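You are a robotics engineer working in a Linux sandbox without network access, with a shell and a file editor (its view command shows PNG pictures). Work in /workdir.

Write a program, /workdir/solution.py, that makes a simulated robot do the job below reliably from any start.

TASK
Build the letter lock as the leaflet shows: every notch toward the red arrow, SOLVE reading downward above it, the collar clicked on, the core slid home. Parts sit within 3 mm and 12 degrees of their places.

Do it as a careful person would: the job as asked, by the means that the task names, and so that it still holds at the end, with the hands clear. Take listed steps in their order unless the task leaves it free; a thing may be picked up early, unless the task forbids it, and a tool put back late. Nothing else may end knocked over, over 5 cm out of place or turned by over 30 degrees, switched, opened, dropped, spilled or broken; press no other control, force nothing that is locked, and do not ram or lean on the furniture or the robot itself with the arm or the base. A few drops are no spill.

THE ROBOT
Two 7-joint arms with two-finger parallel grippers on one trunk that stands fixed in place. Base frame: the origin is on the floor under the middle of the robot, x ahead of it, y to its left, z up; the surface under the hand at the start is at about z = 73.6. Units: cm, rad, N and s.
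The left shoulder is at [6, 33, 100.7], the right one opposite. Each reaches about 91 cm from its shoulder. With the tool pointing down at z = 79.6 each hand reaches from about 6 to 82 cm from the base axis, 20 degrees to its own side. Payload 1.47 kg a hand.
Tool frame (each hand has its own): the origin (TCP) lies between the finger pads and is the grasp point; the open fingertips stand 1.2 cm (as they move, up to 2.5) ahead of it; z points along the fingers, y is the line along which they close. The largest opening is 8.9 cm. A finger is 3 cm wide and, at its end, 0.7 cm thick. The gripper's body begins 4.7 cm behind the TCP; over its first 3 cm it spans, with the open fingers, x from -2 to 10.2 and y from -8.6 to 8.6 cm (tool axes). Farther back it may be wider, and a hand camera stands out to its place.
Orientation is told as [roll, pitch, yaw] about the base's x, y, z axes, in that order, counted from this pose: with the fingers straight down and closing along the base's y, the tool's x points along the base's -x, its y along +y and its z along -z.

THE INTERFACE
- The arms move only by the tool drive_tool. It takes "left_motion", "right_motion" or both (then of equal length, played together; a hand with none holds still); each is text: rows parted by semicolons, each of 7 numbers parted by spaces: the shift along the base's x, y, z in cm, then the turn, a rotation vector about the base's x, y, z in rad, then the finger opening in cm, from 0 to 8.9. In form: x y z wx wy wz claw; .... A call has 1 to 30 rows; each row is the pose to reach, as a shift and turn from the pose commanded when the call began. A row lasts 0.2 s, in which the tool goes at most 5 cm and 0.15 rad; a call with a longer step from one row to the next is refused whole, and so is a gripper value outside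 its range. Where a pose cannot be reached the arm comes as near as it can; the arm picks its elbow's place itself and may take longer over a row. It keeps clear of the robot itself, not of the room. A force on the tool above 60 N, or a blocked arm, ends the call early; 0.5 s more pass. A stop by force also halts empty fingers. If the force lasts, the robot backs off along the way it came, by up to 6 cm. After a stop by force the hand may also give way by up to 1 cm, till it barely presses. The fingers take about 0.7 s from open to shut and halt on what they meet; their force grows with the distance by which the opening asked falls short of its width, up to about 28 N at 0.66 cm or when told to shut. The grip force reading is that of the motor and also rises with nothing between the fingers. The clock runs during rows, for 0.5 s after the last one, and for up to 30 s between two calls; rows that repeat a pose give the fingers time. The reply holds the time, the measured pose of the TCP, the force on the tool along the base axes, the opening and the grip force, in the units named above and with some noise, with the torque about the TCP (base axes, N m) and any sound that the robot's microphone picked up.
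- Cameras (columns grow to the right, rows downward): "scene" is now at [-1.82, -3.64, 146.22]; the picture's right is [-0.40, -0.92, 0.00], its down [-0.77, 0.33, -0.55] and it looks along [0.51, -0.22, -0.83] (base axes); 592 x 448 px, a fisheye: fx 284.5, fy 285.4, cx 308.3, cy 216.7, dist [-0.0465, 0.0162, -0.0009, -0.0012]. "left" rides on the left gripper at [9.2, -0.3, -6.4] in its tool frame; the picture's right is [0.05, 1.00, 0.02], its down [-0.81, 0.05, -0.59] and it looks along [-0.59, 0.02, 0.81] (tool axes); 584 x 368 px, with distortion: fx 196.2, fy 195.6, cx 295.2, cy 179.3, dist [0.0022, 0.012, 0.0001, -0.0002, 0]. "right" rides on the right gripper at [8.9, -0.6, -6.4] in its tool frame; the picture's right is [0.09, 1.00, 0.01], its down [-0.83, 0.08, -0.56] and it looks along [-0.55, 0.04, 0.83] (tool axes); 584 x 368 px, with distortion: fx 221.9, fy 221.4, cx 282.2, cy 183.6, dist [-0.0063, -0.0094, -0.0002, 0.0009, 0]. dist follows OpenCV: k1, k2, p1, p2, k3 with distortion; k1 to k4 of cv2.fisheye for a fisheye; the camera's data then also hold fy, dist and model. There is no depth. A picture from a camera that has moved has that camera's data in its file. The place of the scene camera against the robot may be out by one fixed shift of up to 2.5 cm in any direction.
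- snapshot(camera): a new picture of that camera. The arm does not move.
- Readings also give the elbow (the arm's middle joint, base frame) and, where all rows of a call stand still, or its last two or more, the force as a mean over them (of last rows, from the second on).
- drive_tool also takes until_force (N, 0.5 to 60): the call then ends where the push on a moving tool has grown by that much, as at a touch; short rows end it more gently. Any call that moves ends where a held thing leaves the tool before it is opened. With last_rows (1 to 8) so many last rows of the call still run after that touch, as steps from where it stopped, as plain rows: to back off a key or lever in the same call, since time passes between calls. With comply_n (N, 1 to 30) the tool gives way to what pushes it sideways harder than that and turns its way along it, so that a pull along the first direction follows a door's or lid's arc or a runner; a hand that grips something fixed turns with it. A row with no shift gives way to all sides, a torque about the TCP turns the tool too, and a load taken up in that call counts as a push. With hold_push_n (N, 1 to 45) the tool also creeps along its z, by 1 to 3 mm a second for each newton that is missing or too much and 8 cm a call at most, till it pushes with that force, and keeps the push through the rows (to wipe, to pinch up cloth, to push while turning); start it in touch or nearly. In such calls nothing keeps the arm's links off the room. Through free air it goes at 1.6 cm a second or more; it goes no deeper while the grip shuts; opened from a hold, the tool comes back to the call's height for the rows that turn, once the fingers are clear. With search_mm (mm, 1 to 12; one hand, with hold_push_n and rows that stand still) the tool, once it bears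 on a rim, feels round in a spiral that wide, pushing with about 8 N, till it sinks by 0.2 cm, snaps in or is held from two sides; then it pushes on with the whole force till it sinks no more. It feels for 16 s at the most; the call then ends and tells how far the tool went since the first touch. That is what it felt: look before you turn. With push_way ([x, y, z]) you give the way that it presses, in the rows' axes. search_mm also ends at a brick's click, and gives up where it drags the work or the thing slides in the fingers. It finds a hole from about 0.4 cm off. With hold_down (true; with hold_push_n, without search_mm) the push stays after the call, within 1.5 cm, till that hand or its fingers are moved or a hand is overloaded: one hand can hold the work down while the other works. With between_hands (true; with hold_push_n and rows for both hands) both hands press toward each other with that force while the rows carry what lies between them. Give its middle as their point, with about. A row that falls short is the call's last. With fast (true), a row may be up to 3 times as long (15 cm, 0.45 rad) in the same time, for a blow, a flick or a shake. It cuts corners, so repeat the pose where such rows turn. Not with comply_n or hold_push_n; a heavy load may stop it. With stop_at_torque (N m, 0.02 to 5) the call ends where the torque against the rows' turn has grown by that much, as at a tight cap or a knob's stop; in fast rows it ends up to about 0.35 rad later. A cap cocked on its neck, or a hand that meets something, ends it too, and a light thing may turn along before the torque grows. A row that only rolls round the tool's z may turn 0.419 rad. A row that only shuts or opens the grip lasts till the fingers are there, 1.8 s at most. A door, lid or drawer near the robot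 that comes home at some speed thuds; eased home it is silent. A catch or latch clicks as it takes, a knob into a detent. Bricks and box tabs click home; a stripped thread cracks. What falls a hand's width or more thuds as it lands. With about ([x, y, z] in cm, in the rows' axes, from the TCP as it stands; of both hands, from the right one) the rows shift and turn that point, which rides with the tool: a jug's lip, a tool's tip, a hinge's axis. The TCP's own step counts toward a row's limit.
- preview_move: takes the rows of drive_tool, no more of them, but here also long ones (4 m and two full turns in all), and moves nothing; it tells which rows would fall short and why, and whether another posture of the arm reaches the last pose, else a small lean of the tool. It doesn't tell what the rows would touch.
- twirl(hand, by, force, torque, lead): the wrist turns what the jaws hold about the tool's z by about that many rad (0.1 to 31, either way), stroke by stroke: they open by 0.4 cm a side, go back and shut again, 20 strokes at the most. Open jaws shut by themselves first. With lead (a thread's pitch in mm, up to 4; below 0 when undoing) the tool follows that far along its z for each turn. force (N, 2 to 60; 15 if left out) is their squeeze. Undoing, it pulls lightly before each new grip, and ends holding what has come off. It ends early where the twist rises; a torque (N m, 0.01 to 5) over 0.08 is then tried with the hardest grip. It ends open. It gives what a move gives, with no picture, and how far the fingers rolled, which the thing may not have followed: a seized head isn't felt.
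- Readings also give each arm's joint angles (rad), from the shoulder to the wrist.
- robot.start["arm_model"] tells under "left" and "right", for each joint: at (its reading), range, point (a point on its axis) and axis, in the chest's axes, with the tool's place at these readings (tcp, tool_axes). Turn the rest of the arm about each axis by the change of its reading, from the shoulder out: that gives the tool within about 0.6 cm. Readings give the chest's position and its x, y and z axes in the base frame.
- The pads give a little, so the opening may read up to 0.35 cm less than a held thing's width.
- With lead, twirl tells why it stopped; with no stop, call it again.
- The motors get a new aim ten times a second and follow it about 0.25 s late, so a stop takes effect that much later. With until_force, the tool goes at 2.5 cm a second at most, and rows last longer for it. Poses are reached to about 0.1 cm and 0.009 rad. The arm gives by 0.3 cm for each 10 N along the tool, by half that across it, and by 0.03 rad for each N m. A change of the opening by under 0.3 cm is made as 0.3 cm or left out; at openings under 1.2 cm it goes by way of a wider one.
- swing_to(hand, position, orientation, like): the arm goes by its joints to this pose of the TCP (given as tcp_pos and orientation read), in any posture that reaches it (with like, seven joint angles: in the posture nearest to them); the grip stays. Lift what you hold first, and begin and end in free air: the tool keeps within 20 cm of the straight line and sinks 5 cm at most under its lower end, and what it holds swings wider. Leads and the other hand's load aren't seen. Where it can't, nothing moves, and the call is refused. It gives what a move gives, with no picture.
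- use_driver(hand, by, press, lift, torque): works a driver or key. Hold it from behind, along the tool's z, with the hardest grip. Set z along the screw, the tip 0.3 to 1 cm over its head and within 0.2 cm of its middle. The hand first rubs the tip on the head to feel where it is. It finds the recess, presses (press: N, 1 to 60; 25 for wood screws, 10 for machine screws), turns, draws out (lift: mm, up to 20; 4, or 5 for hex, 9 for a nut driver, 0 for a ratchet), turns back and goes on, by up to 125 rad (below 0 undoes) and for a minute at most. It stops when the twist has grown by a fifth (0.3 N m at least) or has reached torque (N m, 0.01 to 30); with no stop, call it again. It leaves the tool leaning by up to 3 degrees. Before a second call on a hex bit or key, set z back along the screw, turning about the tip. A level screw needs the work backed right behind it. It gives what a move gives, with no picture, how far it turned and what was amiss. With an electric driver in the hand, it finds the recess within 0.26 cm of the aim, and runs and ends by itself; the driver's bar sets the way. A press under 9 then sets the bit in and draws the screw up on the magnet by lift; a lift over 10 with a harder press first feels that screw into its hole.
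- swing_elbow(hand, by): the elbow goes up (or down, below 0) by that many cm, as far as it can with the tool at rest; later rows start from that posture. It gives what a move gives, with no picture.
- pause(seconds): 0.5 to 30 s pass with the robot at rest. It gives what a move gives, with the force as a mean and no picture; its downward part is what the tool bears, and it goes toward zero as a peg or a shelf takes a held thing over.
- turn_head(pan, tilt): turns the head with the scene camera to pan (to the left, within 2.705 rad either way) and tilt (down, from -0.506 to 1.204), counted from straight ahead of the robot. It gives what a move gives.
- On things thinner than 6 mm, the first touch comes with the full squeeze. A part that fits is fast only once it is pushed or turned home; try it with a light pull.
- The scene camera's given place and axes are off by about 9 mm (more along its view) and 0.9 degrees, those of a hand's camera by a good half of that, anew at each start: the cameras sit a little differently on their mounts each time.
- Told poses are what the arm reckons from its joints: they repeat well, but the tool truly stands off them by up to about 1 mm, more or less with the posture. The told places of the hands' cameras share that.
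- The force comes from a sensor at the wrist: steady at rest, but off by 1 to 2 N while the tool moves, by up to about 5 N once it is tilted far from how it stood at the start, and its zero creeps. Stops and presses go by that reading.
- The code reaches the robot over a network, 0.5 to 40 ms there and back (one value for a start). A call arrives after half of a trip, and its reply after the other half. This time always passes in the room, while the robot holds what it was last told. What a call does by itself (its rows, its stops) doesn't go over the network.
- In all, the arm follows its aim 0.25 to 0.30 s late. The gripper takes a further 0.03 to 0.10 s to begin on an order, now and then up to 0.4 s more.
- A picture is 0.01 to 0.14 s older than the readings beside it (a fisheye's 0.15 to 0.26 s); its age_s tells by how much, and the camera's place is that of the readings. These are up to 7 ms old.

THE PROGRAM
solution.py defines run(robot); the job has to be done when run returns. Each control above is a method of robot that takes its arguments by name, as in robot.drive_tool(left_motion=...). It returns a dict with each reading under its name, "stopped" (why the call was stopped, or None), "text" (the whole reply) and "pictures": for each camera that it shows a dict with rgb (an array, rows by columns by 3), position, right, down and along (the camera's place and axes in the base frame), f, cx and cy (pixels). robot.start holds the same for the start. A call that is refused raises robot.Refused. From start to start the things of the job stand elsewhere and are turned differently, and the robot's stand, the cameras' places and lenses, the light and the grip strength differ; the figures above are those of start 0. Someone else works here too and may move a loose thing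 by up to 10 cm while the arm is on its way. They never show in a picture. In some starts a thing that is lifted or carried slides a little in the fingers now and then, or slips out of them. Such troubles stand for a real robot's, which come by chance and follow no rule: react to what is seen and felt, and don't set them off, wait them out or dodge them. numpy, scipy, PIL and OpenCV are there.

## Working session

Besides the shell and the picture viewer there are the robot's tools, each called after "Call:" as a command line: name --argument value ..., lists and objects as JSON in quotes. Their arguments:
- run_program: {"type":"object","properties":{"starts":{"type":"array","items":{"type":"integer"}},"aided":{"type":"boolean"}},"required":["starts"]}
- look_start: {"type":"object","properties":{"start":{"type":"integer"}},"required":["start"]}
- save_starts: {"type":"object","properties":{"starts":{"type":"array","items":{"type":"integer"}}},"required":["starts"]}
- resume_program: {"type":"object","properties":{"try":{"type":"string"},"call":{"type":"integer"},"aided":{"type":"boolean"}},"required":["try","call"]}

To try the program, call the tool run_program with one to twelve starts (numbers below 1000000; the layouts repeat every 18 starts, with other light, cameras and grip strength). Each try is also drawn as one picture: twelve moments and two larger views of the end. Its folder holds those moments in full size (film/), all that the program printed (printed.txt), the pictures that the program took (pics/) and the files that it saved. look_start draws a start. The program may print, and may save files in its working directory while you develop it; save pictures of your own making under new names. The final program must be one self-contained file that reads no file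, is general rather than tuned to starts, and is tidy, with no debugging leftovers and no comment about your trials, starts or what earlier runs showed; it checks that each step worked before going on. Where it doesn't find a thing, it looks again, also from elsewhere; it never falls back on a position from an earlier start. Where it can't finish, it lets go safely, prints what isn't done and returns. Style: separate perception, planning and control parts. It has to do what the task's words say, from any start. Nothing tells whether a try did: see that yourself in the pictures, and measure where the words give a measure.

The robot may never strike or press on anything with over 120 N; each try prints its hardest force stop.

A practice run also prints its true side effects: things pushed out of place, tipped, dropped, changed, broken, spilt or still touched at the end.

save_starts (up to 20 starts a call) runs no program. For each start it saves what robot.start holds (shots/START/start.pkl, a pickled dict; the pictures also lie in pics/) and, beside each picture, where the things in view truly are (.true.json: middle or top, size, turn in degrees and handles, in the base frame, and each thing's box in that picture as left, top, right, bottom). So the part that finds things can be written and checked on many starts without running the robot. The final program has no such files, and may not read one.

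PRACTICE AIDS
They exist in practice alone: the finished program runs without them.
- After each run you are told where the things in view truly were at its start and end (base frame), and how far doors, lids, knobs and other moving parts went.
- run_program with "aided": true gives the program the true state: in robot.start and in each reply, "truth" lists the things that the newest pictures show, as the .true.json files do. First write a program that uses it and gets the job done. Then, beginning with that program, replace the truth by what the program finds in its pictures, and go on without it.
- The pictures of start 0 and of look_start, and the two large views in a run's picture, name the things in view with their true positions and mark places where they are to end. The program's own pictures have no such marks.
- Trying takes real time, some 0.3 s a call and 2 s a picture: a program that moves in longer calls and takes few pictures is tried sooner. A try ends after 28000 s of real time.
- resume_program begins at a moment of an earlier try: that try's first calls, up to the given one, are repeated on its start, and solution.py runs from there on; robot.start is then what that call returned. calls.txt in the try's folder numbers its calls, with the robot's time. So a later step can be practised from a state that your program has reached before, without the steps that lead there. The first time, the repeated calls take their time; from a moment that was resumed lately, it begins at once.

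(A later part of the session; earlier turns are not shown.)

```bash
cd /workdir && cat src/30_bench.py src/40_kin.py src/45_room.py src/60_control.py
```

```text
@dataclass
class Bench:
    """What is known about the things on the table."""

    board: Body
    stand: Body
    leaflet: Pose
    box: Pose
    loose: list = field(default_factory=list)
    mounted: list = field(default_factory=list)  # placed in the stand's frame

    @property
    def scale(self):
        return self.board.scale

    @property
    def lock(self):
        """The stand and everything on it."""
        return [self.stand, *(part.at(self.stand.pose @ part.pose) for part in self.mounted)]

    def lying(self, *shapes):
        return [part for part in self.loose if part.shape in shapes]

    def hiding(self, shape):
        """The things that are tall enough to hide a part of this shape."""
        return [self.stand, *(self.lying(CORE) if shape is not CORE else [])]

    def level_of(self, part):
        return self.stand.inward(part.pose.p)[2]

    def threaded(self, part):
        x, y, z = self.stand.inward(part.pose.p)
        return np.hypot(x, y) < POST_RADIUS and z < POST_TOP - 0.4


def find_bench(pictures):
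    """Finds the fixed things, the stand and the parts, and calibrates the hand cameras on them."""
    board = find_board(pictures, ROUGH_LEVEL)
    if not board:
        raise Trouble("the board is not to be seen")
    board, stand = calibrate([board, find_stand(pictures, board)], pictures, (8, 4, 2, 1))
    if min(support(body, pictures) for body in (board, stand)) < SEEN:
        raise Trouble("the stand is not to be seen")
    bench = Bench(board, stand, find_leaflet(pictures, board), find_box(pictures, board))
    loose = find_loose(pictures, bench)
    on_board = [part for part in loose if part.pose.tilt < 0.05 and abs(board.inward(part.pose.p)[2]) < 0.3]
    levelled = [part.at(Pose([*part.pose.p[:2], board.pose.p[2]], about_z(part.pose.yaw))) for part in on_board]
    bench.board, bench.stand, *levelled = calibrate([board, stand, *levelled], pictures, (1.5, 0.8))
    bench.loose = levelled + [replace(part, scale=bench.scale) for part in loose if part not in on_board]
    return bench


def find_any_core(pictures, bench):
    return (find_core(standing_hints(pictures, bench.board), play(0.15), pictures, bench.stand)
            or find_core(toppled_hints(pictures, bench.board, bench.leaflet), play(0.8, 0.5, 0.1), pictures, bench.stand))


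def find_loose(pictures, bench):
    """All the parts that lie about.  Of the round ones, the greyest is the collar."""
    cores = [core for core in [find_any_core(pictures, bench)] if core]
    around = [bench.stand, *cores]
    parts = [part for part in find_parts([SPACER, TUMBLER, RING, COLLAR], pictures, bench.board, around)
             if not bench.threaded(part)]
    discs = sorted((part for part in parts if not part.shape.sides), key=lambda part: greyness(part, pictures, bench.board))
    return [*cores, *(part for part in parts if part.shape is TUMBLER),
            *(read_ring(part, pictures, around)[0] for part in parts if part.shape is RING),
            *(replace(part, shape=COLLAR if part is discs[-1] else SPACER) for part in discs)]


def measure_stand(pictures, bench, guess, around=()):
    """The stand near the guessed pose, or None.  Its top is the most exact point."""
    around = [*around, *replace(bench, stand=guess).lock[1:]]
    stand = fit(guess, pictures, play(0.3, 0.15, 0.002, 0.008), around)
    note("  stand", stand.top - bench.stand.top, wrap(stand.pose.yaw - bench.stand.pose.yaw), support(stand, pictures, around))  # dev
    if support(stand, pictures, around) < SEEN:
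        return None
    return stand.at(Pose(stand.top - stand.height * UP, about_z(stand.pose.yaw)))


def review_bench(pictures, bench):
    """Finds the stand and the loose parts anew."""
    moved = find_stand(pictures, bench.board)
    moved = fit(moved, nearest(pictures, moved, 4), play(0.6, spin=0.1), replace(bench, stand=moved).lock[1:])
    guess = best_of([bench.stand, moved], pictures)
    stand = measure_stand(nearest(pictures, guess, 4), bench, guess)
    if not stand:
        raise Trouble("the stand is not to be seen")
    bench.stand = stand
    bench.loose = find_loose(pictures, bench)


def check_turn(part, pictures, freedom, around=()):
    """The part turned anew if its notch or letters clearly say so."""
    if part.shape is RING:
        read, clarity = read_ring(part, pictures, around)
        note("  clarity", clarity, read.pose.angle_to(part.pose))  # dev
        return read if clarity > 0.15 else part
    turned = fit(orient(part, pictures, around), pictures, freedom, around)
    return turned if support(turned, pictures, around) > support(part, pictures, around) + 0.01 else part


def measure_loose(part, picture, bench):
    """A loose part from close by, with its notch or letters read anew; None if it is gone."""
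    pictures, around = [picture], bench.hiding(part.shape)
    seen = fit(part, pictures, loose_play(part), around)
    if part.shape is not CORE and support(seen, pictures, around) < SURE:
        others = find_parts([part.shape], pictures, bench.board, around, part.pose.p, 2.0)
        seen = best_of([seen, *(other for other in others if other.pose.distance_to(part.pose) < 3)], pictures, around)
    seen = check_turn(seen, pictures, loose_play(seen), around)
    note("  seen", (part.pose.inverse() @ seen.pose).twist, support(seen, pictures, around))  # dev
    show(picture, [seen], around)  # dev
    return seen if support(seen, pictures, around) > SEEN else None


def measure_held(part, tool, picture):
    """The part between the fingers, where it may have slid, tipped or turned; None if it is gone."""
    pictures, freedom = [picture], play(0.25, 0.2, 0.04, 0.06)
    seen = fit(part, pictures, freedom)
    if support(seen, pictures) < (SEEN if part.shape is CORE else SURE):
        pads = tool @ Pose([0, 0, 1.7])
        slips = [pads @ Pose([x, 0, z], turn([0, tip, 0])) @ pads.inverse()
                 for x, z in ((0, 0), (0.6, 0), (-0.6, 0), (0, 0.6)) for tip in np.linspace(-0.42, 0.42, 13)]
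        seen = best_of([fit(part.at(slip @ part.pose), pictures, freedom) for slip in slips], pictures)
        seen = fit(seen, pictures, freedom)
    seen = check_turn(seen, pictures, freedom)
    note("  held", (part.pose.inverse() @ seen.pose).twist, support(seen, pictures))  # dev
    return seen if support(seen, pictures) > 0.75 * SEEN else None


def measure_threaded(part, slide, picture, bench):
    """A part on the post: at the seat where it should be, or caught up to slide above it."""
    pictures, around, freedom = [picture], bench.lock[:1] + bench.lock[1:][-2:], play(0.1, 0.15, 0.02, 0.12)
    seated = fit(part, pictures, freedom, around)
    guesses = [part.pose.raised(height) for height in np.arange(0.4, slide + 0.3, 0.4)]
    guesses += [part.pose.spun(spin) for spin in (-0.4, -0.2, 0.2, 0.4) if part.shape.sides]
    rival = best_of([seated, *(fit(part.at(pose), pictures, freedom, around) for pose in guesses)], pictures, around)
    seen = rival if support(rival, pictures, around) > support(seated, pictures, around) + 0.08 else seated
    note("  placed", (part.pose.inverse() @ seen.pose).twist, support(seen, pictures, around), support(rival, pictures, around))  # dev
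    show(picture, [seen, *around])  # dev
    return seen if support(seen, pictures, around) > SEEN else None


# ======================================================================================
# Planning
# ======================================================================================

@dataclass
class Step:
    """One part's place: the height of its underside on the stand, and its turn against the arrow."""

    name: str
    shape: Shape
    level: float
    spin: float = 0.0

    def pose(self, stand, level):
        return stand.pose @ Pose(level * stand.scale * UP, about_z(self.spin))

    def part(self, stand):
        return Body(self.shape, self.pose(stand, self.level), stand.scale)

    def is_met_by(self, part, stand):
        """A ring has to face the arrow closely, since it holds its tumbler's notch in line."""
        off = self.pose(stand, self.level).inverse() @ part.pose
        return off.p[2] < 0.3 and off.tilt < 0.08 and abs(off.yaw) < (0.07 if self.shape is RING else 0.2)


def leaflet_steps():
    steps = []
    for layer, letter in enumerate(reversed(WORD)):
        level = FLANGE_TOP + layer * LAYER
        steps += [Step(f"spacer {layer + 1}", SPACER, level),
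                  Step(f"tumbler {layer + 1}", TUMBLER, level + SPACER.height),
                  Step(f"ring {letter}", RING, level + SPACER.height, -SIXTH * list(GLYPHS).index(letter))]
    return [*steps, Step("collar", COLLAR, COLLAR_LEVEL), Step("core", CORE, FLANGE_TOP)]


class Kinematics:
    """One arm's chain of joints."""

    def __init__(self, start, hand):
        model = start["arm_model"][hand]
        chest = Pose(start["chest position"], np.array(start["chest axes"], float).T)
        self.zero = np.array(model["at"])
        self.low, self.high = np.array(model["range"]).T
        self.points = chest.outward(model["point"])
        self.axes = unit(np.array(model["axis"]) @ chest.R.T)
        self.tool = chest @ Pose(model["tcp"], np.array(model["tool_axes"]).T)

    def forward(self, joints):
        """The tool's pose, and a point on each joint's axis with that axis."""
        turns = turn(self.axes * (joints - self.zero)[:, None])
        R, p = np.eye(3), np.zeros(3)
        points, axes = np.empty((7, 3)), np.empty((7, 3))
        for i, point in enumerate(self.points):
            points[i], axes[i] = R @ point + p, R @ self.axes[i]
            R = R @ turns[i]
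            p = points[i] - R @ point
        return Pose(p, R) @ self.tool, points, axes

    def solve(self, goal, joints, free=(1, 1, 1, 1, 1, 1, 1)):
        """The joint angles near the given ones that bring the tool to the goal, or None."""
        joints = np.array(joints, float)
        for _ in range(25):
            tool, points, axes = self.forward(joints)
            miss = np.r_[(goal.p - tool.p) / 30, cv2.Rodrigues(goal.R @ tool.R.T)[0].ravel()]
            if np.abs(miss).max() < 2e-3:
                return joints
            rates = np.vstack([np.cross(axes, tool.p - points).T / 30, axes.T]) * free
            step = rates.T @ np.linalg.solve(rates @ rates.T + 1e-3 * np.eye(6), miss)
            joints += step * min(1.0, 0.5 / np.abs(step).max())
        return None

    def within_limits(self, joints, spare):
        return joints is not None and np.all((joints > self.low + spare) & (joints < self.high - spare))

    def wrist_turn(self, tool):
        """How far the tool is turned from the middle of its range (camera facing the shoulder)."""
        x, y, _ = self.points[0] - tool.outward([0, 0, -24.7])
        return wrap(tool_angles(tool.R)[0] - np.arctan2(y, x))

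    def posture(self, tool, spare=0.15):
        """The joint angles for this tool pose with the elbow straight up, or None."""
        x, y, _ = tool.outward([0, 0, -24.7]) - self.points[0]
        sense = np.sign(self.axes[0, 2])
        guess = [sense * np.arctan2(y, x), 0, 0, 1.9, 0, 1.1, -sense * self.wrist_turn(tool)]
        joints = self.solve(tool, guess, free=(1, 1, 0.3, 1, 1, 1, 1))
        return joints if self.within_limits(joints, spare) else None

    def track(self, path, joints, spare=0.03):
        """The joint angles along the path, or None if the arm cannot follow it."""
        postures = []
        for tool in path:
            joints = self.solve(tool, joints)
            if not self.within_limits(joints, spare):
                return None
            postures.append(joints)
        return postures

    def forearm_balls(self, joints):
        points = self.forward(joints)[1]
        return np.c_[np.linspace(points[3], points[5], 8), np.full(8, 6.0)]


@dataclass
class Block:
    """An obstacle: a box whose upright edges may be rounded off."""

    pose: Pose
    half: tuple
    rounding: float = 0.0

    def distance(self, points):
        beyond = np.abs(self.pose.inward(points)) - self.half
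        aside = (np.linalg.norm(np.maximum(beyond[:, :2], 0), axis=1)
                 + np.minimum(beyond[:, :2].max(1), 0) - self.rounding)
        above = beyond[:, 2]
        return np.hypot(np.maximum(aside, 0), np.maximum(above, 0)) + np.minimum(np.maximum(aside, above), 0)


def column(pose, radius, height):
    return Block(pose @ Pose(height / 2 * UP), (0, 0, height / 2), radius)


def clearance(balls, blocks):
    return min(((block.distance(balls[:, :3]) - balls[:, 3]).min() for block in blocks), default=np.inf)


def hand_balls(tool, gap, load=None):
    """The hand with its camera, wrist and load (placed in the tool's frame), as x, y, z, radius."""
    tip, half = finger_reach(gap), gap / 2
    balls = [(9.7, 0, -7.4, 2.2), (6, 0, -10, 1.2), (0, 0, -6.9, 2.2), (0, 0, -13.5, 4.2),
             (0, 0, -19, 4.8), (0, 0, -24.7, 5.0)]
    for side in (1, -1):
        balls += [(x, side * (half + 0.35), tip - back, 0.36)
                  for x in (-1.25, -0.6, 0, 0.6, 1.25) for back in (0.3, 1.2, 2.4)]
        balls += [(0, side * (half + 1.0), tip - 4.8, 1.5), (0, side * (half + 2.3), -5.0, 1.6),
                  (0, side * (half + 2.7), -7.5, 1.6), (0, side * 3, -6.9, 2.2), (0, side * 2, -10, 3.2),
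                  (side * 1.7, 0, -5.0, 0.35)]
    if load:
        radius = load.shape.radius
        balls += [(*load.outward((radius - 0.5) * heading(i * SIXTH) + z * UP), 0.5)
                  for i in range(6) for z in np.arange(0.5, load.shape.height, 2.0)]
    balls = np.array(balls)
    return np.c_[tool.outward(balls[:, :3]), balls[:, 3]]


def stroke(start, goal, step=3.0):
    """Tool poses along the straight way to the goal, close enough together for one row each."""
    first = tool_angles(start.R)
    change = wrap(tool_angles(goal.R) - first)
    count = int(max(start.distance_to(goal) / step, np.abs(change).sum() / 0.14)) + 1
    return [Pose(start.p + share * (goal.p - start.p), tool_axes(*(first + share * change)))
            for share in np.arange(1, count + 1) / count]


# ======================================================================================
# Control
# ======================================================================================

class Rig:
    """The robot, its latest readings, its cameras and what its microphone has heard."""

    def __init__(self, robot):
        self.robot, self.reading, self.sounds = robot, dict(robot.start), ""
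        self.mounts = {camera: Pose() for camera in (*HANDS, "scene")}
        self.arms = {hand: Arm(self, hand) for hand in HANDS}

    def call(self, control, **arguments):
        try:
            reply = getattr(self.robot, control)(**arguments)
        except self.robot.Refused as refusal:
            raise Trouble(f"{control} was refused: {refusal}") from None
        self.reading.update(reply)
        self.sounds += str(reply.get("heard", ""))
        record(self, control, arguments, reply)  # dev
        return reply

    def look(self, camera):
        self.call("pause", seconds=0.5)
        self.call("snapshot", camera=camera)
        return Picture(self.reading, camera, self.mounts)


class Arm:
    """One arm.  aim is the pose last commanded; load is the part it holds, in the tool's frame."""

    def __init__(self, rig, hand):
        self.rig, self.hand = rig, hand
        self.chain = Kinematics(rig.reading, hand)
        self.aim, self.opening, self.load = self.pose, WIDE_OPEN, None

    @property
    def pose(self):
        return tool_pose(self.rig.reading, self.hand)

    @property
    def joints(self):
        return np.array(self.rig.reading[f"{self.hand}_joint angles"])

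    @property
    def gap(self):
        return self.rig.reading[f"{self.hand}_finger_gap"]

    @property
    def held(self):
        """The load where it now is."""
        return self.load.at(self.pose @ self.load.pose)

    def holding_at(self, pose):
        """The tool's pose that brings the load to this one."""
        return pose @ self.load.pose.inverse()

    def drive(self, path, **options):
        """Plays the poses as rows; tells why they were stopped, if they were."""
        for first in range(0, len(path), 20):
            start, poses = self.aim, path[first:first + 20]
            rows = [[*(pose.p - start.p), *Rotation.from_matrix(pose.R @ start.R.T).as_rotvec(), self.opening]
                    for pose in poses]
            motion = "; ".join(" ".join(f"{value:.4f}" for value in row) for row in rows)
            stopped = self.rig.call("drive_tool", **{f"{self.hand}_motion": motion}, **options)["stopped"]
            self.aim = poses[-1]
            if stopped:
                way = unit(self.aim.p - start.p)
                self.aim = self.aim.shifted(way * (way @ (self.pose.p - self.aim.p)))
                if "measured" in stopped or not self.near(self.aim, 0.3, 0.02):
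                    self.aim = self.pose
                break
        self.check_grip()
        return stopped

    def near(self, goal, distance, angle):
        return self.pose.distance_to(goal) < distance and self.pose.angle_to(goal) < angle

    def check_grip(self):
        if self.load and abs(self.gap - self.load.width) > 0.3:
            name, self.load = self.load.shape.name, None
            raise Trouble(f"the {name} is not between the fingers")

    def move(self, goal, step=3.0, limit=None):
        """Goes straight to the goal through free air; limit is the force that ends the move."""
        stopped = self.drive(stroke(self.aim, goal, step), **({"until_force": limit} if limit else {}))
        if not self.near(goal, 0.6, 0.05):
            self.aim = self.pose
            raise Trouble(f"the {self.hand} hand did not arrive ({stopped or 'out of reach'})")

    def swing(self, goal, joints):
        yaw, lean, roll = tool_angles(goal.R).tolist()
        stopped = self.rig.call("swing_to", hand=self.hand, position=goal.p.tolist(),
                                orientation=[roll, -lean, yaw], like=joints.tolist())["stopped"]
        self.aim = goal if not stopped and self.near(goal, 0.6, 0.05) else self.pose
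        self.check_grip()
        if self.aim is not goal:
            raise Trouble(f"the {self.hand} hand did not arrive ({stopped or 'out of reach'})")

    def travel(self, route):
        for goal, joints in route:
            if joints is not None:
                self.swing(goal, joints)
            elif self.aim.distance_to(goal) + self.aim.angle_to(goal) > 0.01:
                self.move(goal)

    def press_down(self, depth, force, step):
        """Goes down until the force is met; tells whether it was."""
        return depth > 0 and bool(self.drive(stroke(self.aim, self.aim.raised(-depth), step), until_force=force))

    def set_opening(self, opening):
        self.opening, self.load = float(np.clip(opening, 0, WIDE_OPEN)), None
        self.drive([self.aim] * 2)

    def grasp(self, part):
        self.set_opening(part.width - 0.7)
        note("  gap", self.gap - part.width, "force", self.force, "grip", self.rig.reading[f"{self.hand}_gripper_force"])  # dev
        self.load = part.at(self.pose.inverse() @ part.pose)
        self.drive([self.aim])
```

```bash
cd /workdir && cat src/50_planner.py
```

```text
ABOVE_POST = POST_TOP + 3.5
HOVER, TIP_GAP = 4.5, 0.1


def ground_blocks(bench):
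    board, scale = bench.board, bench.scale
    return [Block(board.pose.raised(-BOARD_HEIGHT * scale - 10.15), (200, 200, 10)),
            Block(board.pose.raised(-5.15), (*BOARD_HALF * scale, 5))]


def thing_blocks(bench, without=None):
    """The wall and everything on the table but the post, each with some room to spare."""
    board, scale = bench.board, bench.scale
    blocks = [Block(board.pose @ Pose([0, -BOARD_HALF[1] * scale - 39, 0]), (200, 20, 200)),
              Block(bench.leaflet @ Pose(R=turn([0, 0.49, 0])) @ Pose([6, 0, 15]), (6.2, 21.7, 16)),
              Block(bench.box, (15.5, 10, 2)), Block(bench.box, (11, 8, 6)),
              Block(bench.stand.pose, (6.0 * scale, 6.5 * scale, 2.0 * scale)),
              column(board.pose @ Pose(CUP_PLACE * scale), 2.0, 3.2)]
    for part in bench.loose:
        if part is not without:
            spare = 0.8 if part.shape is CORE else 0.1
            blocks.append(column(part.pose, part.shape.radius * scale + spare, part.height + spare))
    return blocks


def post_blocks(bench):
    top = max([FLANGE_TOP, *(part.top[2] for part in bench.mounted)]) - 0.3
    return [column(bench.stand.pose, POST_RADIUS * bench.scale, POST_TOP * bench.scale),
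            column(bench.stand.pose, RING.width / 2 * bench.scale, top)]


def resting_blocks(arm, board):
    """An arm that waits while the other one works."""
    tool, joints = rest_leg(arm, board)
    balls = [*arm.chain.forearm_balls(joints)[::2], *((*tool.outward([0, 0, z]), 10) for z in (-6, -20))]
    return [Block(Pose(ball[:3]), (0, 0, ball[3]), ball[3]) for ball in balls]


def grip_styles(shape):
    """Leans of the tool against the part, each with how far the lowest fingertip corner is off its middle."""
    if shape.sides:
        return [(0.0, 1.5), (0.25, 1.3), (-0.25, 1.3), (-0.45, 0.9), (0.54, 1.3), (-0.75, 0.2)]
    leans, rim = ((0.25, 0.5, 0.8, 1.1, 1.3), 1.0) if shape is CORE else ((0.2, 0.45, 0.75), 0.7)
    return [(0.0, 1.5), *((side * lean, rim * np.tan(np.pi / 4 - lean)) for lean in leans for side in (1, -1))]


def grip(part, yaw, lean, offset):
    """The tool's pose in the part's frame."""
    axes, side = tool_axes(yaw, lean), 1 if lean >= 0 else -1
    lowest = SHAFT * part.scale + 0.2 if part.shape is CORE else TIP_GAP
    return Pose(lowest * UP - side * offset * heading(yaw) - axes @ [side * 1.5, 0, finger_reach(part.width)], axes)


def release_level(part, held_by, level):
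    """How far down the post, toward this level, the hand can take the part without meeting the post."""
    balls = hand_balls(held_by, WIDE_OPEN)
    while part.shape is not CORE and level < POST_TOP and clearance(
            balls, [column(Pose(), POST_RADIUS * part.scale, (POST_TOP - level) * part.scale)]) < 0.25:
        level += 0.1
    return level


@dataclass
class Pick:
    """Which hand takes which part how, and how much wider than the part its fingers open."""

    part: Body
    hand: str
    held_by: Pose
    spread: float = 1.3

    @property
    def tool(self):
        return self.part.pose @ self.held_by

    @property
    def hover(self):
        return self.tool.shifted(HOVER * (-self.tool.R[:, 2] if self.part.shape is CORE else self.part.pose.R[:, 2]))

    @property
    def opening(self):
        return self.part.width + self.spread


class Planner:
    """Finds grips and routes that are in reach and clear of everything."""

    def __init__(self, arms, bench):
        self.arms, self.bench = arms, bench
        self.resting = {hand: resting_blocks(arm, bench.board) for hand, arm in arms.items()}
        self.tried = []  # picks that have not got the present step done

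    def blocks(self, hand, without=None):
        return [*ground_blocks(self.bench), *thing_blocks(self.bench, without), *self.resting[OTHER[hand]]]

    def trunk(self):
        return [Block(Pose(arm.chain.points[1]).raised(-12), (0, 0, 19), 8) for arm in self.arms.values()]

    def room(self, hand, postures, gap, blocks, load=None):
        """The least clearance of hand and forearm in each of these postures."""
        chain = self.arms[hand].chain
        return np.array([min(clearance(hand_balls(tool, gap, load), blocks + self.trunk()),
                             clearance(chain.forearm_balls(joints), blocks)) for tool, joints in postures])

    def can_work(self, hand, first, last, gap, blocks):
        """Whether the hand can come to the first pose from above and go straight on to the last."""
        chain, path = self.arms[hand].chain, [first, *stroke(first, last)]
        if any(clearance(hand_balls(tool, gap), blocks) < 0 for tool in path[::-1]) or chain.posture(last) is None:
            return False
        for gate in self.gates(hand, first, gap):
            joints, whole = chain.posture(gate), stroke(gate, first) + path
            postures = joints is not None and chain.track(whole, joints, 0.1)
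            if postures and self.room(hand, zip(whole, postures), gap, blocks).min() >= 0:
                return True
        return False

    def strain(self, hand, tool):
        """How awkward a pose is for the arm: stretched, cramped, tilted, or with the wrist wound up."""
        chain = self.arms[hand].chain
        reach = np.linalg.norm(tool.outward([0, 0, -24.7]) - chain.points[1])
        return (max(reach - 52, 34 - reach, 0) / 12) ** 2 + (chain.wrist_turn(tool) / 2.7) ** 6 + 2 * (1 + tool.R[2, 2])

    def can_pick(self, pick, spare):
        """spare is the room that the camera and the gripper's body should have."""
        blocks = self.blocks(pick.hand, pick.part) + post_blocks(self.bench)
        balls = hand_balls(pick.tool, pick.opening)
        return (clearance(balls[balls[:, 3] > 1], blocks) >= spare
                and self.can_work(pick.hand, pick.hover, pick.tool, pick.opening, blocks))

    def can_mount(self, pick, step):
        """The camera has to see the post.  Rings need the hand all the way down; other parts can slide."""
        level = release_level(pick.part, pick.held_by, step.level)
        first, last = (step.pose(self.bench.stand, z) @ pick.held_by for z in (ABOVE_POST, level))
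        return (-0.9 < tool_angles(first.R)[1] < 0.7 and level - step.level < (0.55 if step.shape is RING else 5.5)
                and self.can_work(pick.hand, first, last, pick.opening, self.blocks(pick.hand, pick.part)))

    def ranked_picks(self, parts, step=None):
        """All ways to take one of the parts (and to mount it, if the step is given), easiest first."""
        options = []
        for part, (lean, offset) in ((part, style) for part in parts for style in grip_styles(part.shape)):
            slide = release_level(part, grip(part, 0, lean, offset), step.level) - step.level if step else 0
            style_cost = (4 if part.shape.sides else 7) * abs(lean) + (4 if part.shape is RING else 0.1) * slide
            for hand, yaw in product(HANDS, np.linspace(0, 2 * np.pi, part.shape.sides or 24, endpoint=False)):
                pick = Pick(part, hand, grip(part, yaw + np.pi / 2, lean, offset))
                cost = style_cost + self.strain(hand, pick.tool)
                cost += self.strain(hand, step.pose(self.bench.stand, POST_TOP) @ pick.held_by) if step else 0
                cost += 3 * sum(old.hand == hand and old.held_by.angle_to(pick.held_by) < 0.3 for old in self.tried)
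                options.append((cost, pick))
        return [pick for cost, pick in sorted(options, key=lambda option: option[0]) if cost < 25]

    def direct_pick(self, parts, step, spare=1.0, spread=1.3):
        """The easiest way to take one of the parts and mount it in one go, or None."""
        picks = (replace(pick, spread=spread) for pick in self.ranked_picks(parts, step))
        return next((pick for pick in picks if self.can_pick(pick, spare) and self.can_mount(pick, step)), None)

    def stopover(self, pick, step):
        """The same grip with the part on a free spot of the board that is handy for the step, or None."""
        bench = self.bench
        spots = bench.board.outward([(x, y, 0) for x in range(-12, 11, 3) for y in range(-36, 37, 3)])
        room = np.min([block.distance(spots + UP) for block in thing_blocks(bench)], axis=0)
        costs = np.hypot(spots[:, 0] - 42, spots[:, 1] / 2) / 4 - np.minimum(room, 8)
        for spot in [spots[i] for i in np.argsort(costs) if room[i] > 4.5][:15]:
            laid = [replace(pick, part=pick.part.at(Pose(spot, about_z(yaw)))) for yaw in np.arange(12) * SIXTH / 2]
            for option in sorted(laid, key=lambda option: self.strain(pick.hand, option.tool))[:6]:
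                if self.can_pick(option, 0.5) and (pick.part.shape is not step.shape or self.direct_pick([option.part], step)):
                    return option
        return None

    def next_pick(self, step):
        """A pick that mounts a part, or else one that brings it, or what is in its way, to a better spot."""
        parts = self.bench.lying(step.shape)
        parts = [part for part in parts if self.bench.threaded(part.at(part.pose.raised(-1)))] or parts
        neighbours = [other for other in self.bench.loose
                      if other not in parts and any(other.pose.distance_to(part.pose) < 13 for part in parts)]
        neighbours.sort(key=lambda other: min(other.pose.distance_to(part.pose) for part in parts))
        for group, (spare, spread) in product([parts, *([other] for other in neighbours)], ((1.0, 1.3), (0.3, 1.0), (0.0, 0.6))):
            direct = group is parts and self.direct_pick(parts, step, spare, spread)
            if direct:
                return direct
            picks = (replace(pick, spread=spread) for pick in self.ranked_picks(group))
            for pick in islice((pick for pick in picks if self.can_pick(pick, spare)), 3):
                if self.stopover(pick, step):
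                    return pick
        raise Trouble(f"no {step.shape.name} can be {'reached' if parts else 'found'}")

    def post_view(self, step):
        """A pick of nothing above the post, from which the hand's camera looks down on it."""
        part = Body(SPACER, step.pose(self.bench.stand, ABOVE_POST + step.shape.height), self.bench.scale)
        return self.ranked_picks([part])[0]

    def gates(self, hand, tool, gap, load=None):
        """Poses above this one that are high enough to swing to and from."""
        balls = hand_balls(tool, gap, load)
        rise = max(self.bench.stand.top[2] + 3.2 - (balls[:, 2] - balls[:, 3]).min(), 0)
        inward = unit((self.arms[hand].chain.points[0] - tool.p) * [1, 1, 0])
        return [tool.shifted(pull * inward + (rise + more) * UP)
                for pull, more in ((0, 0), (0, 4), (5, 0), (-5, 2), (6, 5), (11, 2), (14, 8))]

    def route(self, hand, goal):
        """Legs to the goal, each a pose with the posture to swing to, or with None to go straight."""
        arm, blocks = self.arms[hand], self.blocks(hand) + post_blocks(self.bench)
        chain, load = arm.chain, arm.load

        def roomy(postures, wanted):
            room = self.room(hand, postures, arm.gap, blocks, load)
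            return room.min() >= min(wanted, room[0] - 0.1, room[-1] - 0.1)

        def straight(start, joints, end, wanted):
            path = [start, *stroke(start, end, 2.0)]
            postures = joints is not None and chain.track(path, joints)
            return postures[-1] if postures and roomy(zip(path, postures), wanted) else None

        def can_swing(first, last, wanted):
            postures = np.linspace(first, last, int(np.abs(last - first).sum() / 0.08) + 2)
            path = [chain.forward(joints)[0] for joints in postures]
            places = np.array([tool.p for tool in path])
            astray = np.linalg.norm(places[:, None] - np.linspace(places[0], places[-1], 20), axis=-1).min(1).max()
            return astray < 18 and places[:, 2].min() > places[[0, -1], 2].min() - 4 and roomy(zip(path, postures), wanted)

        if (arm.aim.distance_to(goal) < 6 and arm.aim.angle_to(goal) < 0.4
                and straight(arm.aim, arm.joints, goal, 1.0) is not None):
            return [(goal, None)]
        for spare in (1.0, 0.0):
            exits = [(gate, straight(arm.aim, arm.joints, gate, spare)) for gate in self.gates(hand, arm.aim, arm.gap, load)]
            entries = [(gate, chain.posture(gate)) for gate in self.gates(hand, goal, arm.gap, load)]
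            exits = [leg for leg in exits if leg[1] is not None]
            entries = [leg for leg in entries if straight(*leg, goal, spare) is not None]
            for between, (i, j) in product(([], [rest_leg(arm, self.bench.board)]),
                                           sorted(np.ndindex(len(exits), len(entries)), key=sum)):
                legs = [exits[i], *between, entries[j]]
                if all(can_swing(first[1], last[1], spare + 1.5) for first, last in zip(legs, legs[1:])):
                    return [(exits[i][0], None), *legs[1:], (goal, None)]
        raise Trouble(f"there is no free way for the {hand} hand")


def rest_leg(arm, board=None):
    """Where a hand waits, with its posture: high over its own end of the board."""
    side = SIDE[arm.hand]
    tool = Pose([31, side * max(35, 40 + side * board.pose.p[1] if board else 0), 106], tool_axes(-side * 1.2))
    tool = tool.raised(0.5 * arm.load.height if arm.load else 0)
    return tool, arm.chain.posture(tool)


def survey_legs(arm, board, twist):
    """Poses, with their postures, from which a hand sees its half of the board."""
    legs, side = [], SIDE[arm.hand]
    for along, way, lean in ((42, -1, -0.35), (24, -1, -0.35), (20, -1, 0.35), (8, -1, -0.2), (2, 1, -0.35), (28, 1, -0.3)):
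        axes = tool_axes(board.pose.yaw + side * way * (np.pi / 2 + twist), lean)
        for back in range(0, 17, 4):
            x, y, _ = board.pose.outward([-back, side * (along + 15 * twist), 0]) - axes @ CAMERA_PLACE
            tool = Pose([x, y, board.pose.p[2] + 21.6 + (arm.load.height if arm.load else 0)], axes)
            joints = arm.chain.posture(tool)
            if joints is not None and joints[3] > 0.7:
                legs.append((tool, joints))
                break
    return [*legs, rest_leg(arm, board)]
```

```bash
cd /workdir && cat src/70_job.py dev/hooks.py dev/build.py dev/env.py dev/feeds.py dev/shots.py dev/rep.py dev/sum.py
```

```text
# ======================================================================================
# The job
# ======================================================================================

TOUCH = 4.0
TRIES = 8
NUDGES = 0.09 * np.array([(0, 0), (0, 0), (1, 0), (-1, 0), (0, 1), (0, -1), (2, 0), (-2, 0)])


class Job:
    """Works through the leaflet.  After any trouble it looks over the table again and goes on."""

    def __init__(self, robot):
        self.rig, self.steps = Rig(robot), leaflet_steps()
        self.arms = self.rig.arms
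        self.bench = self.planner = None
        self.twists = cycle((0.0, 0.3, -0.3))

    @property
    def to_do(self):
        return self.steps[len(self.bench.mounted) if self.bench else 0:]

    def go(self, arm, goal):
        self.park(self.arms[OTHER[arm.hand]])
        arm.travel(self.planner.route(arm.hand, goal))

    def park(self, arm):
        rest = rest_leg(arm, self.bench.board)[0]
        if arm.aim.distance_to(rest) > 4:
            arm.travel(self.planner.route(arm.hand, rest))

    def spot_board(self):
        """The board, roughly, as the head's camera shows it."""
        for arm in self.arms.values():
            arm.swing(*rest_leg(arm))
        for pan in (0.0, -0.6, 0.6, 0.0):
            board = find_board([self.rig.look("scene")], ROUGH_LEVEL)
            if board:
                return board
            self.rig.call("turn_head", pan=pan, tilt=1.0)
        raise Trouble("the board is not to be seen")

    def survey(self):
        """Looks over the whole table with both hands, each time from other places."""
        board, twist, pictures = self.bench.board if self.bench else self.spot_board(), next(self.twists), []
        for arm in self.arms.values() if self.bench else ():
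            self.park(arm)
        for arm in self.arms.values():
            for leg in survey_legs(arm, board, twist):
                arm.swing(*leg)
                pictures.append(self.rig.look(arm.hand))
        if self.bench:
            review_bench(pictures, self.bench)
        else:
            self.bench = find_bench(pictures)
            self.planner = Planner(self.arms, self.bench)
        note("survey", len(self.bench.loose), "of", len(self.to_do), self.bench.stand.pose.p, self.bench.scale)  # dev

    def missing(self, shape):
        in_hand = [arm.load for arm in self.arms.values() if arm.load]
        return sum(step.shape is shape for step in self.to_do) > sum(part.shape is shape for part in self.bench.loose + in_hand)

    def take_stock(self):
        """Finds out where everything is, and frees the hands."""
        for _ in range(2):
            self.survey()
            step = self.to_do[0]
            for arm in self.arms.values():
                if arm.load:
                    self.lay_down(arm, step)
            if self.missing(step.shape):
                self.look_on_post(step)
            if not any(self.missing(step.shape) for step in self.to_do):
                return

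    def look_on_post(self, step):
        """A part that has left the fingers may have landed on the post."""
        pick = self.planner.post_view(step)
        arm = self.arms[pick.hand]
        self.go(arm, pick.tool)
        self.book(self.see_seat(arm, step, POST_TOP), step)

    def fetch(self, step):
        """Takes a part for the step, after a close look at it."""
        for _ in range(5):
            pick = self.planner.next_pick(step)
            arm, part, planned = self.arms[pick.hand], pick.part, pick.part.pose
            note(step.name, pick.hand, part.shape.name, part.pose.p, "tilt", part.pose.tilt, "grip", tool_angles(pick.held_by.R)[:2], pick.spread)  # dev
            arm.set_opening(pick.opening)
            self.go(arm, pick.hover)
            seen = measure_loose(part, self.rig.look(arm.hand), self.bench)
            if not seen:
                self.planner.tried.append(pick)
                raise Trouble(f"the {part.shape.name} is no longer where it was")
            part.pose = seen.pose
            if part.pose.angle_to(planned) < 0.15 and part.pose.distance_to(planned) < 0.5:
                break
        else:
            raise Trouble(f"the {step.shape.name} looks different each time")
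        self.planner.tried.append(pick)
        arm.move(pick.tool.shifted(0.5 * (pick.hover.p - pick.tool.p)))
        arm.move(pick.tool, step=0.4, limit=TOUCH)
        arm.grasp(part)
        self.bench.loose.remove(part)
        arm.move(pick.tool.raised(2.0), step=0.5, limit=3 * TOUCH)
        return arm

    def lay_down(self, arm, step=None):
        """Sets the load on a free spot of the board."""
        stop = self.planner.stopover(Pick(arm.held, arm.hand, arm.load.pose.inverse()), step)
        if not stop:
            raise Trouble(f"there is no place to lay the {arm.load.shape.name} down")
        note(" lay down", stop.part.pose.p)  # dev
        self.go(arm, stop.tool.raised(HOVER))
        self.see_load(arm, self.rig.look(arm.hand))
        arm.move(arm.holding_at(stop.part.pose.raised(0.6)), step=0.5, limit=TOUCH)
        arm.press_down(1.0, TOUCH, 0.12)
        arm.set_opening(stop.opening)
        self.bench.loose.append(stop.part)
        arm.move(arm.aim.shifted(stop.hover.p - stop.tool.p), step=1.0)

    def see_load(self, arm, picture):
        seen = measure_held(arm.held, arm.pose, picture)
        if seen:
            arm.load = seen.at(arm.pose.inverse() @ seen.pose)
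        return seen

    def see_stand(self, picture, hiding):
        stand = measure_stand([picture], self.bench, self.bench.stand, [hiding])
        if not stand:
            raise Trouble("the stand is no longer where it was")
        self.bench.stand = stand

    def sight(self, arm, step):
        """Measures the load and what it goes onto in one picture; gives the pose of its seat."""
        bench, picture = self.bench, self.rig.look(arm.hand)
        if not self.see_load(arm, picture):
            raise Trouble(f"the {step.shape.name} does not show between the fingers")
        self.see_stand(picture, arm.held)
        seat = step.pose(bench.stand, step.level)
        if step.shape is RING:
            tumbler = fit(bench.lock[-1], [picture], play(0.1, 0.1, 0.002, 0.02), [bench.stand, arm.held])
            note("  tumbler", (bench.lock[-1].pose.inverse() @ tumbler.pose).twist, support(tumbler, [picture], [bench.stand, arm.held]))  # dev
            seat = Pose(tumbler.pose.p, about_z(tumbler.pose.yaw + step.spin))
        show(picture, [arm.held, *bench.lock[:-1], tumbler if step.shape is RING else bench.lock[-1]])  # dev
        return seat

    def bring_over_post(self, arm, step):
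        """Tells whether the load could be brought there in a grip that is fit for mounting it."""
        for _ in range(3):
            if not self.planner.can_mount(Pick(arm.held, arm.hand, arm.load.pose.inverse()), step):
                break
            self.go(arm, arm.holding_at(step.pose(self.bench.stand, ABOVE_POST)))
            self.sight(arm, step)
            if arm.near(arm.holding_at(step.pose(self.bench.stand, ABOVE_POST)), 0.6, 0.1):
                return True
        return False

    def feed(self, arm, step):
        """Lowers the load as far as the hand can take it, feeling round wherever it catches."""
        scale = self.bench.scale
        mouth = (TUMBLER.height if step.shape is RING else POST_TOP - step.level) * scale
        arm.move(arm.holding_at(step.pose(self.bench.stand, step.level).raised(mouth + 0.9)), step=0.5, limit=TOUCH)
        for along, across in NUDGES:
            seat = self.sight(arm, step)
            slide = (release_level(arm.load, arm.load.pose.inverse(), step.level) - step.level) * scale

            def height():
                return arm.held.pose.p[2] - seat.p[2]

            if height() > mouth:
                start = seat.shifted(about_z(tool_angles(arm.aim.R)[0]) @ [along, across, mouth + 0.3])
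            else:
                start = seat.raised(height()).spun(0.4 * (along + across))
            arm.move(arm.holding_at(start), step=0.5)
            for stop, pace in ((max(mouth - 0.6, slide), 0.12), (slide + 0.6, 0.5), (slide or -0.3, 0.15)):
                if arm.press_down(height() - stop, TOUCH, pace):
                    break
            note(" fed" if height() < slide + 0.4 else " CAUGHT", (seat.inverse() @ arm.held.pose).twist, "mouth", mouth, "slide", slide, arm.force)  # dev
            if height() < slide + 0.4:
                return
            arm.move(arm.aim.raised(0.8), step=0.4)
        raise Trouble(f"the {step.shape.name} does not go down to its seat")

    def click_collar(self, arm):
        """Presses the collar home with both fingertips beside the post."""
        stand, axes = self.bench.stand, tool_axes(tool_angles(arm.aim.R)[0])
        arm.set_opening(2 * POST_RADIUS * stand.scale + 0.45)
        above = Pose(stand.top + (finger_reach(arm.gap) + 0.9) * UP, axes)
        for force in (18, 34, 52):
            if "snap" not in self.rig.sounds:
                arm.move(above, step=0.5)
                arm.press_down(3.0, force, 0.15)
                note(" pressed", force, arm.pose.p - above.p, arm.force)  # dev
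        arm.move(above.raised(1.0), step=0.5)
        arm.set_opening(WIDE_OPEN - 2)

    def see_seat(self, arm, step, highest):
        """The step's part as it sits on the post, no higher than that level, or None."""
        bench, picture = self.bench, self.rig.look(arm.hand)
        self.see_stand(picture, step.part(bench.stand))
        return measure_threaded(step.part(bench.stand), highest - step.level, picture, bench)

    def book(self, part, step):
        """Counts the part as mounted if it sits right, or else as loose, to be taken off again."""
        if part and step.is_met_by(part, self.bench.stand):
            self.bench.mounted.append(part.at(self.bench.stand.pose.inverse() @ part.pose))
        elif part:
            note(" NOT SEATED")  # dev
            self.bench.loose.append(part)

    def mount(self, arm, step):
        self.rig.sounds = ""
        self.feed(arm, step)
        stand, part = self.bench.stand, arm.held
        askew = wrap(step.pose(stand, step.level).yaw - part.pose.yaw)
        if step.shape is RING and abs(askew) > 0.02:
            arm.move(arm.holding_at((arm.aim @ arm.load.pose).spun(askew).raised(0.1)))
        arm.set_opening(part.width + 1.0)
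        arm.move(arm.aim.raised(max(stand.top[2] + 1.5 - part.pose.p[2], 0) if step.shape is not CORE else 3.5), step=2.0)
        if step.shape is COLLAR:
            self.click_collar(arm)
        self.book(self.see_seat(arm, step, self.bench.level_of(part)) or step.part(stand), step)

    def carry_out(self, step):
        """Tells whether the step could be done."""
        sure = self.bench is not None
        for _ in range(TRIES):
            try:
                if not sure:
                    self.take_stock()
                    sure = True
                    checkpoint(self)  # dev
                else:
                    arm = self.fetch(step)
                    if arm.load.shape is step.shape and self.bring_over_post(arm, step):
                        self.mount(arm, step)
                    else:
                        self.lay_down(arm, step)
            except Trouble as trouble:
                note("TROUBLE", step.name, trouble)  # dev
                print(f"{step.name}: {trouble}")
                sure = False
            if step not in self.to_do:
                self.planner.tried.clear()
                checkpoint(self)  # dev
                return True
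        return False

    def clear_hands(self):
        for arm in self.arms.values() if self.bench else ():
            try:
                if arm.load:
                    self.lay_down(arm)
                self.park(arm)
            except Trouble as trouble:
                print(f"clearing the {arm.hand} hand: {trouble}")


def run(robot):
    job = Job(robot)
    restore(job)  # dev
    for step in job.to_do:
        if not job.carry_out(step):
            break
    job.clear_hands()
    print("Not done: " + ", ".join(step.name for step in job.to_do) if job.to_do else "The lock is built.")


# ---- development hooks
import pickle, time, base64, zlib
np.set_printoptions(precision=3, suppress=True, linewidth=200)
DEV = {"calls": 0, "shown": 0, "t0": time.time()}
def note(*a):
    with open("log.txt", "a") as f: print(f"[{DEV['calls']}]", *(f"{x:.3f}" if isinstance(x, (float, np.floating)) else x for x in a), file=f)
def record(rig, control, arguments, reply):
    DEV["calls"] += 1
    with open("replies.txt", "a") as f:
        f.write(f"[{DEV['calls']}] {control} { {k: v for k, v in arguments.items() if 'motion' not in k} } t={time.time()-DEV['t0']:.0f} :: " + " | ".join(reply["text"].splitlines()) + "\n")
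    for key in reply:
        if "sound" in key or "hear" in key: note("SOUND", reply[key])
    for t in reply.get("truth") or []:
        key = (t["name"], tuple(np.round(t["centre"], 1)))
        old = DEV.setdefault("truth", [])
        if not any(k[0] == key[0] and np.linalg.norm(np.subtract(k[1], key[1])) < 0.35 for k in old):
            old.append(key)
            if DEV["calls"] > 48 and min(np.linalg.norm(a.pose.p[:2] - key[1][:2]) for a in rig.arms.values() if a.load or 1) > (4 if any(a.load for a in rig.arms.values()) else 0): note("TRUTH", key[0], np.array(key[1]), t.get("yaw"), t.get("tilt"))
    if control == "snapshot":
        r = {k: v for k, v in rig.reading.items() if k not in ("truth", "text", "arm_model")}
        r["pictures"] = {c: {**d, "rgb": cv2.imencode(".jpg", np.asarray(d["rgb"]), [1, 97, cv2.IMWRITE_JPEG_SAMPLING_FACTOR, cv2.IMWRITE_JPEG_SAMPLING_FACTOR_444])[1]} for c, d in r["pictures"].items()}
        r["mounts"] = {k: m.twist for k, m in rig.mounts.items()}
        DEV["last"] = DEV["calls"]
        with open("shots.pkl", "ab") as f: pickle.dump(("shot", DEV["calls"], r), f)
def pack(b): return (b.shape.name, b.pose.twist.tolist(), float(b.scale))
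def unpack(t): return Body({s.name: s for s in (STAND, BOARD, SPACER, TUMBLER, RING, COLLAR, CORE)}[t[0]], Pose().nudged(np.array(t[1])), t[2])
def show(picture, bodies, around=()):
    with open("shots.pkl", "ab") as f: pickle.dump(("fit", DEV["last"], ([pack(b) for b in bodies], [pack(b) for b in around])), f)
def checkpoint(job):
    b = job.bench
    state = dict(board=pack(b.board), stand=pack(b.stand), leaflet=b.leaflet.twist.tolist(), box=b.box.twist.tolist(), loose=[pack(x) for x in b.loose], mounted=[pack(x) for x in b.mounted],
                 mounts={k: m.twist.tolist() for k, m in job.rig.mounts.items()}, arms={h: (a.aim.twist.tolist(), float(a.opening)) for h, a in job.arms.items()})
    with open("states.txt", "a") as f: f.write(repr((len(b.mounted), DEV["calls"], state)) + "\n")
    if len(b.mounted) >= STOP_AT: raise SystemExit
def restore(job):
    if not STATE: return False
    s = STATE
    job.bench = Bench(unpack(s["board"]), unpack(s["stand"]), Pose().nudged(np.array(s["leaflet"])), Pose().nudged(np.array(s["box"])), [unpack(x) for x in s["loose"]], [unpack(x) for x in s["mounted"]])
    job.planner = Planner(job.arms, job.bench)
    for k, t in s["mounts"].items(): job.rig.mounts[k] = Pose().nudged(np.array(t))
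    for h, (t, o) in s["arms"].items(): job.arms[h].aim, job.arms[h].opening = Pose().nudged(np.array(t)), o
    DEV["calls"] = CALL0
    return True
Arm.force = property(lambda self: np.array(self.rig.reading[f'{self.hand}_wrist_force']))
_run = run
def run(robot):
    try: _run(robot)
    except SystemExit: pass
    print("real time %.0f s, cpu %.0f s" % (time.time() - DEV["t0"], time.process_time()))
"""build.py final | dev [stop_at] | resume RUN STEP [stop_at]"""
import sys,glob,re,ast
src=''.join(open(f).read() for f in sorted(glob.glob('/workdir/src/*.py')))
mode=sys.argv[1]
if mode=='final':
    out=''.join(l for l in src.splitlines(True) if not l.rstrip().endswith('# dev'))
else:
    state,call=None,0; rest=sys.argv[2:]
    if mode=='resume':
        for l in open(f'/workdir/runs/{rest[0]}/states.txt'):
            n,c,s=ast.literal_eval(l)
            if n==int(rest[1]): state,call=s,c; break
        print('resume',rest[0],'call',call); rest=rest[2:]
    out=src+open('/workdir/dev/hooks.py').read()+f'STOP_AT={int(rest[0]) if rest else 99}\nCALL0={call}\nSTATE={state!r}\n'
import os
if os.environ.get('EXP'): out+=open(os.environ['EXP']).read()
compile(out,'solution.py','exec'); open('/workdir/solution.py','w').write(out)
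import glob,pickle,time,json,sys,os
sys.path.insert(0,'/workdir/dev')
from mont import mont
for f in sorted(glob.glob('/workdir/src/*.py')): exec(compile(open(f).read(),f,'exec'))
np.set_printoptions(precision=3,suppress=True,linewidth=170)
def load(f): return pickle.load(open(f,'rb'))
def truth(s):
    T={}
    for c in ['scene','left','right']:
        for t in json.load(open(f'/workdir/shots/{s%18}/pics/000_{c}.true.json'))['things']: T[(t['name'],tuple(t['centre']))]=t
    N={'lock stand':'stand','spacer ring':'spacer','brass tumbler':'tumbler','letter ring':'ring'}
    return [{**t,'name':N[t['name']]} for t in T.values()]
def draw(pic,bodies,zoom=2,crop=None,around=(),size=None):
    im=pic.rgb[:,:,::-1].astype(np.uint8); o=np.zeros(2)
    if crop is not None:
        px=pic.project(crop.outward(crop.shape.points)); c=(px.max(0)+px.min(0))/2; r=np.ptp(px,axis=0).max()*0.62
        zoom=size/(2*r); o=c-r
        im=cv2.warpAffine(im,np.array([[zoom,0,-o[0]*zoom],[0,zoom,-o[1]*zoom]]),(size,size),flags=cv2.INTER_CUBIC)
    else: im=cv2.warpAffine(im,np.array([[zoom,0,0],[0,zoom,0.]]),(int(im.shape[1]*zoom),int(im.shape[0]*zoom)),flags=cv2.INTER_CUBIC)
    for b in bodies:
        ol=Outline(b,pic,[a for a in list(around)+list(bodies) if a is not b])
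        for p,e in zip((ol.pixels-o)*zoom,ol.evidence()):
            x,y=int(round(p[0])),int(round(p[1]))
            if 0<=x<im.shape[1]-1 and 0<=y<im.shape[0]-1: im[y:y+(2 if zoom>3 else 1),x:x+(2 if zoom>3 else 1)]=(255,255,0) if e>0.3 else (255,0,255)
    return np.ascontiguousarray(im if pic.camera=='scene' else im[::-1,::-1])
def note(*a): pass
def show(*a): pass
exec(open('/workdir/dev/shots.py').read())
import re
def replies(run):
    R={}
    for l in open(f'/workdir/runs/{run}/replies.txt'):
        n=int(l[1:l.index(']')]); d={}
        for p in l.strip().split(':: ')[1].split(' | '):
            k,_,v=p.partition(': ')
            if k.endswith(('tcp_pos','orientation','wrist_force')): d[k]=json.loads(v)
        R[n]=d
    return R
def feeds(run):
    """per successful feed: name, hand, picture calls with the load, call at the end"""
    out=[]
    for l in open(f'/workdir/runs/{run}/log.txt'):
        m=re.match(r'\[(\d+)\] (\w+(?: \w)?) (left|right) .*grip \[(.*)\]',l); n=int(l[1:l.index(']')])
        if m: cur=dict(name=m[2],hand=m[3],lean=float(m[4].split()[1]),pics=[],caught=0)
        elif '  seen' in l: cur['hover']=n
        elif '  gap' in l: cur['grasp']=n
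        elif '  held' in l: cur['pics'].append(n)
        elif 'CAUGHT' in l: cur['caught']+=1
        elif ' fed' in l: cur['end']=n; out.append(cur)
        elif 'placed' in l: cur['after']=n
    return out
exec(open('/workdir/dev/env.py').read())
SHP={s.name:s for s in (STAND,BOARD,SPACER,TUMBLER,RING,COLLAR,CORE)}
def unpack(t): return Body(SHP[t[0]],Pose().nudged(np.array(t[1])),t[2])
def shots(run):
    S,F={},{}
    with open(f'/workdir/runs/{run}/shots.pkl','rb') as f:
        while True:
            try: k,n,d=pickle.load(f)
            except EOFError: break
            (S if k=='shot' else F)[n]=d
    return S,F
def picture(r):
    r=dict(r); r['pictures']={c:{**d,'rgb':cv2.imdecode(d['rgb'],1)} for c,d in r['pictures'].items()}
    return Picture(r,list(r['pictures'])[0],{k:Pose().nudged(t) for k,t in r['mounts'].items()})
if __name__=='__main__' and sys.argv[0].endswith('shots.py'):
    S,F=shots(sys.argv[1]); ims=[]; size=int(os.environ.get('SZ',450))
    for a in sys.argv[2:]:
        n=int(a.rstrip('fwn')); n=max(k for k in S if k<=n); p=picture(S[n]); B,A=([unpack(t) for t in x] for x in F.get(n,([],[])))
        if 'f' in a or not B: im=draw(p,[] if 'n' in a else B,size/368,around=A)
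        else: im=draw(p,[] if 'n' in a else B,crop=replace(B[0],scale=B[0].scale*(2 if 'w' in a else 1.1)),around=A,size=size)
        cv2.putText(im,str(n),(4,20),0,0.7,(255,255,255),2); ims.append(im)
    mont(ims,'/tmp/a.png',min(len(ims),1800//max(i.shape[1] for i in ims)))
"""rep.py RUN hand from to"""
import sys,re
run,h,a,b=sys.argv[1],sys.argv[2],int(sys.argv[3]),int(sys.argv[4])
L={}
for l in open(f'/workdir/runs/{run}/log.txt'):
    m=re.match(r'\[(\d+)\]',l)
    if m: L.setdefault(int(m[1]),[]).append(re.sub(r' +',' ',l.strip())[:150])
for l in open(f'/workdir/runs/{run}/replies.txt'):
    n=int(l[1:l.index(']')])
    if a<=n<=b:
        parts=l.strip().split(' | ')
        if 'snapshot' not in parts[0]: print(re.sub(r"[{}']|until_| t=.*|hand.*",'',parts[0].split('::')[0])[:30].ljust(28),*(p.split(': ')[1].replace(', ',' ') for p in parts if p.startswith((h+'_tcp',h+'_ori',h+'_wrist_f',h+'_finger'))),*(p[:18] for p in parts if p.startswith('stopped')))
        for x in L.get(n,[]): print('     ',x)
"""sum.py RUN : per-start digest"""
import sys,glob,re
for d in sorted(glob.glob(f'/workdir/runs/{sys.argv[1]}*'),key=lambda d:int(d.split('start')[-1])):
    print('==',d.split('/')[-1]); cur=''
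    for l in open(d+'/log.txt'):
        m=re.match(r'\[\d+\] (\w+(?: \w)?) (left|right) .*grip \[(.*)\]',l)
        if m: cur=f'{m[1]} {m[2][0]} {m[3].split()[1]}'
        if re.search('CAUGHT|TROUBLE|TRUTH|NOT SEATED|SOUND|lay down|FLIP'+('|'+sys.argv[2] if len(sys.argv)>2 else ''),l): print(f'{cur:18}',re.sub(r' +',' ',l.strip())[:140])
```

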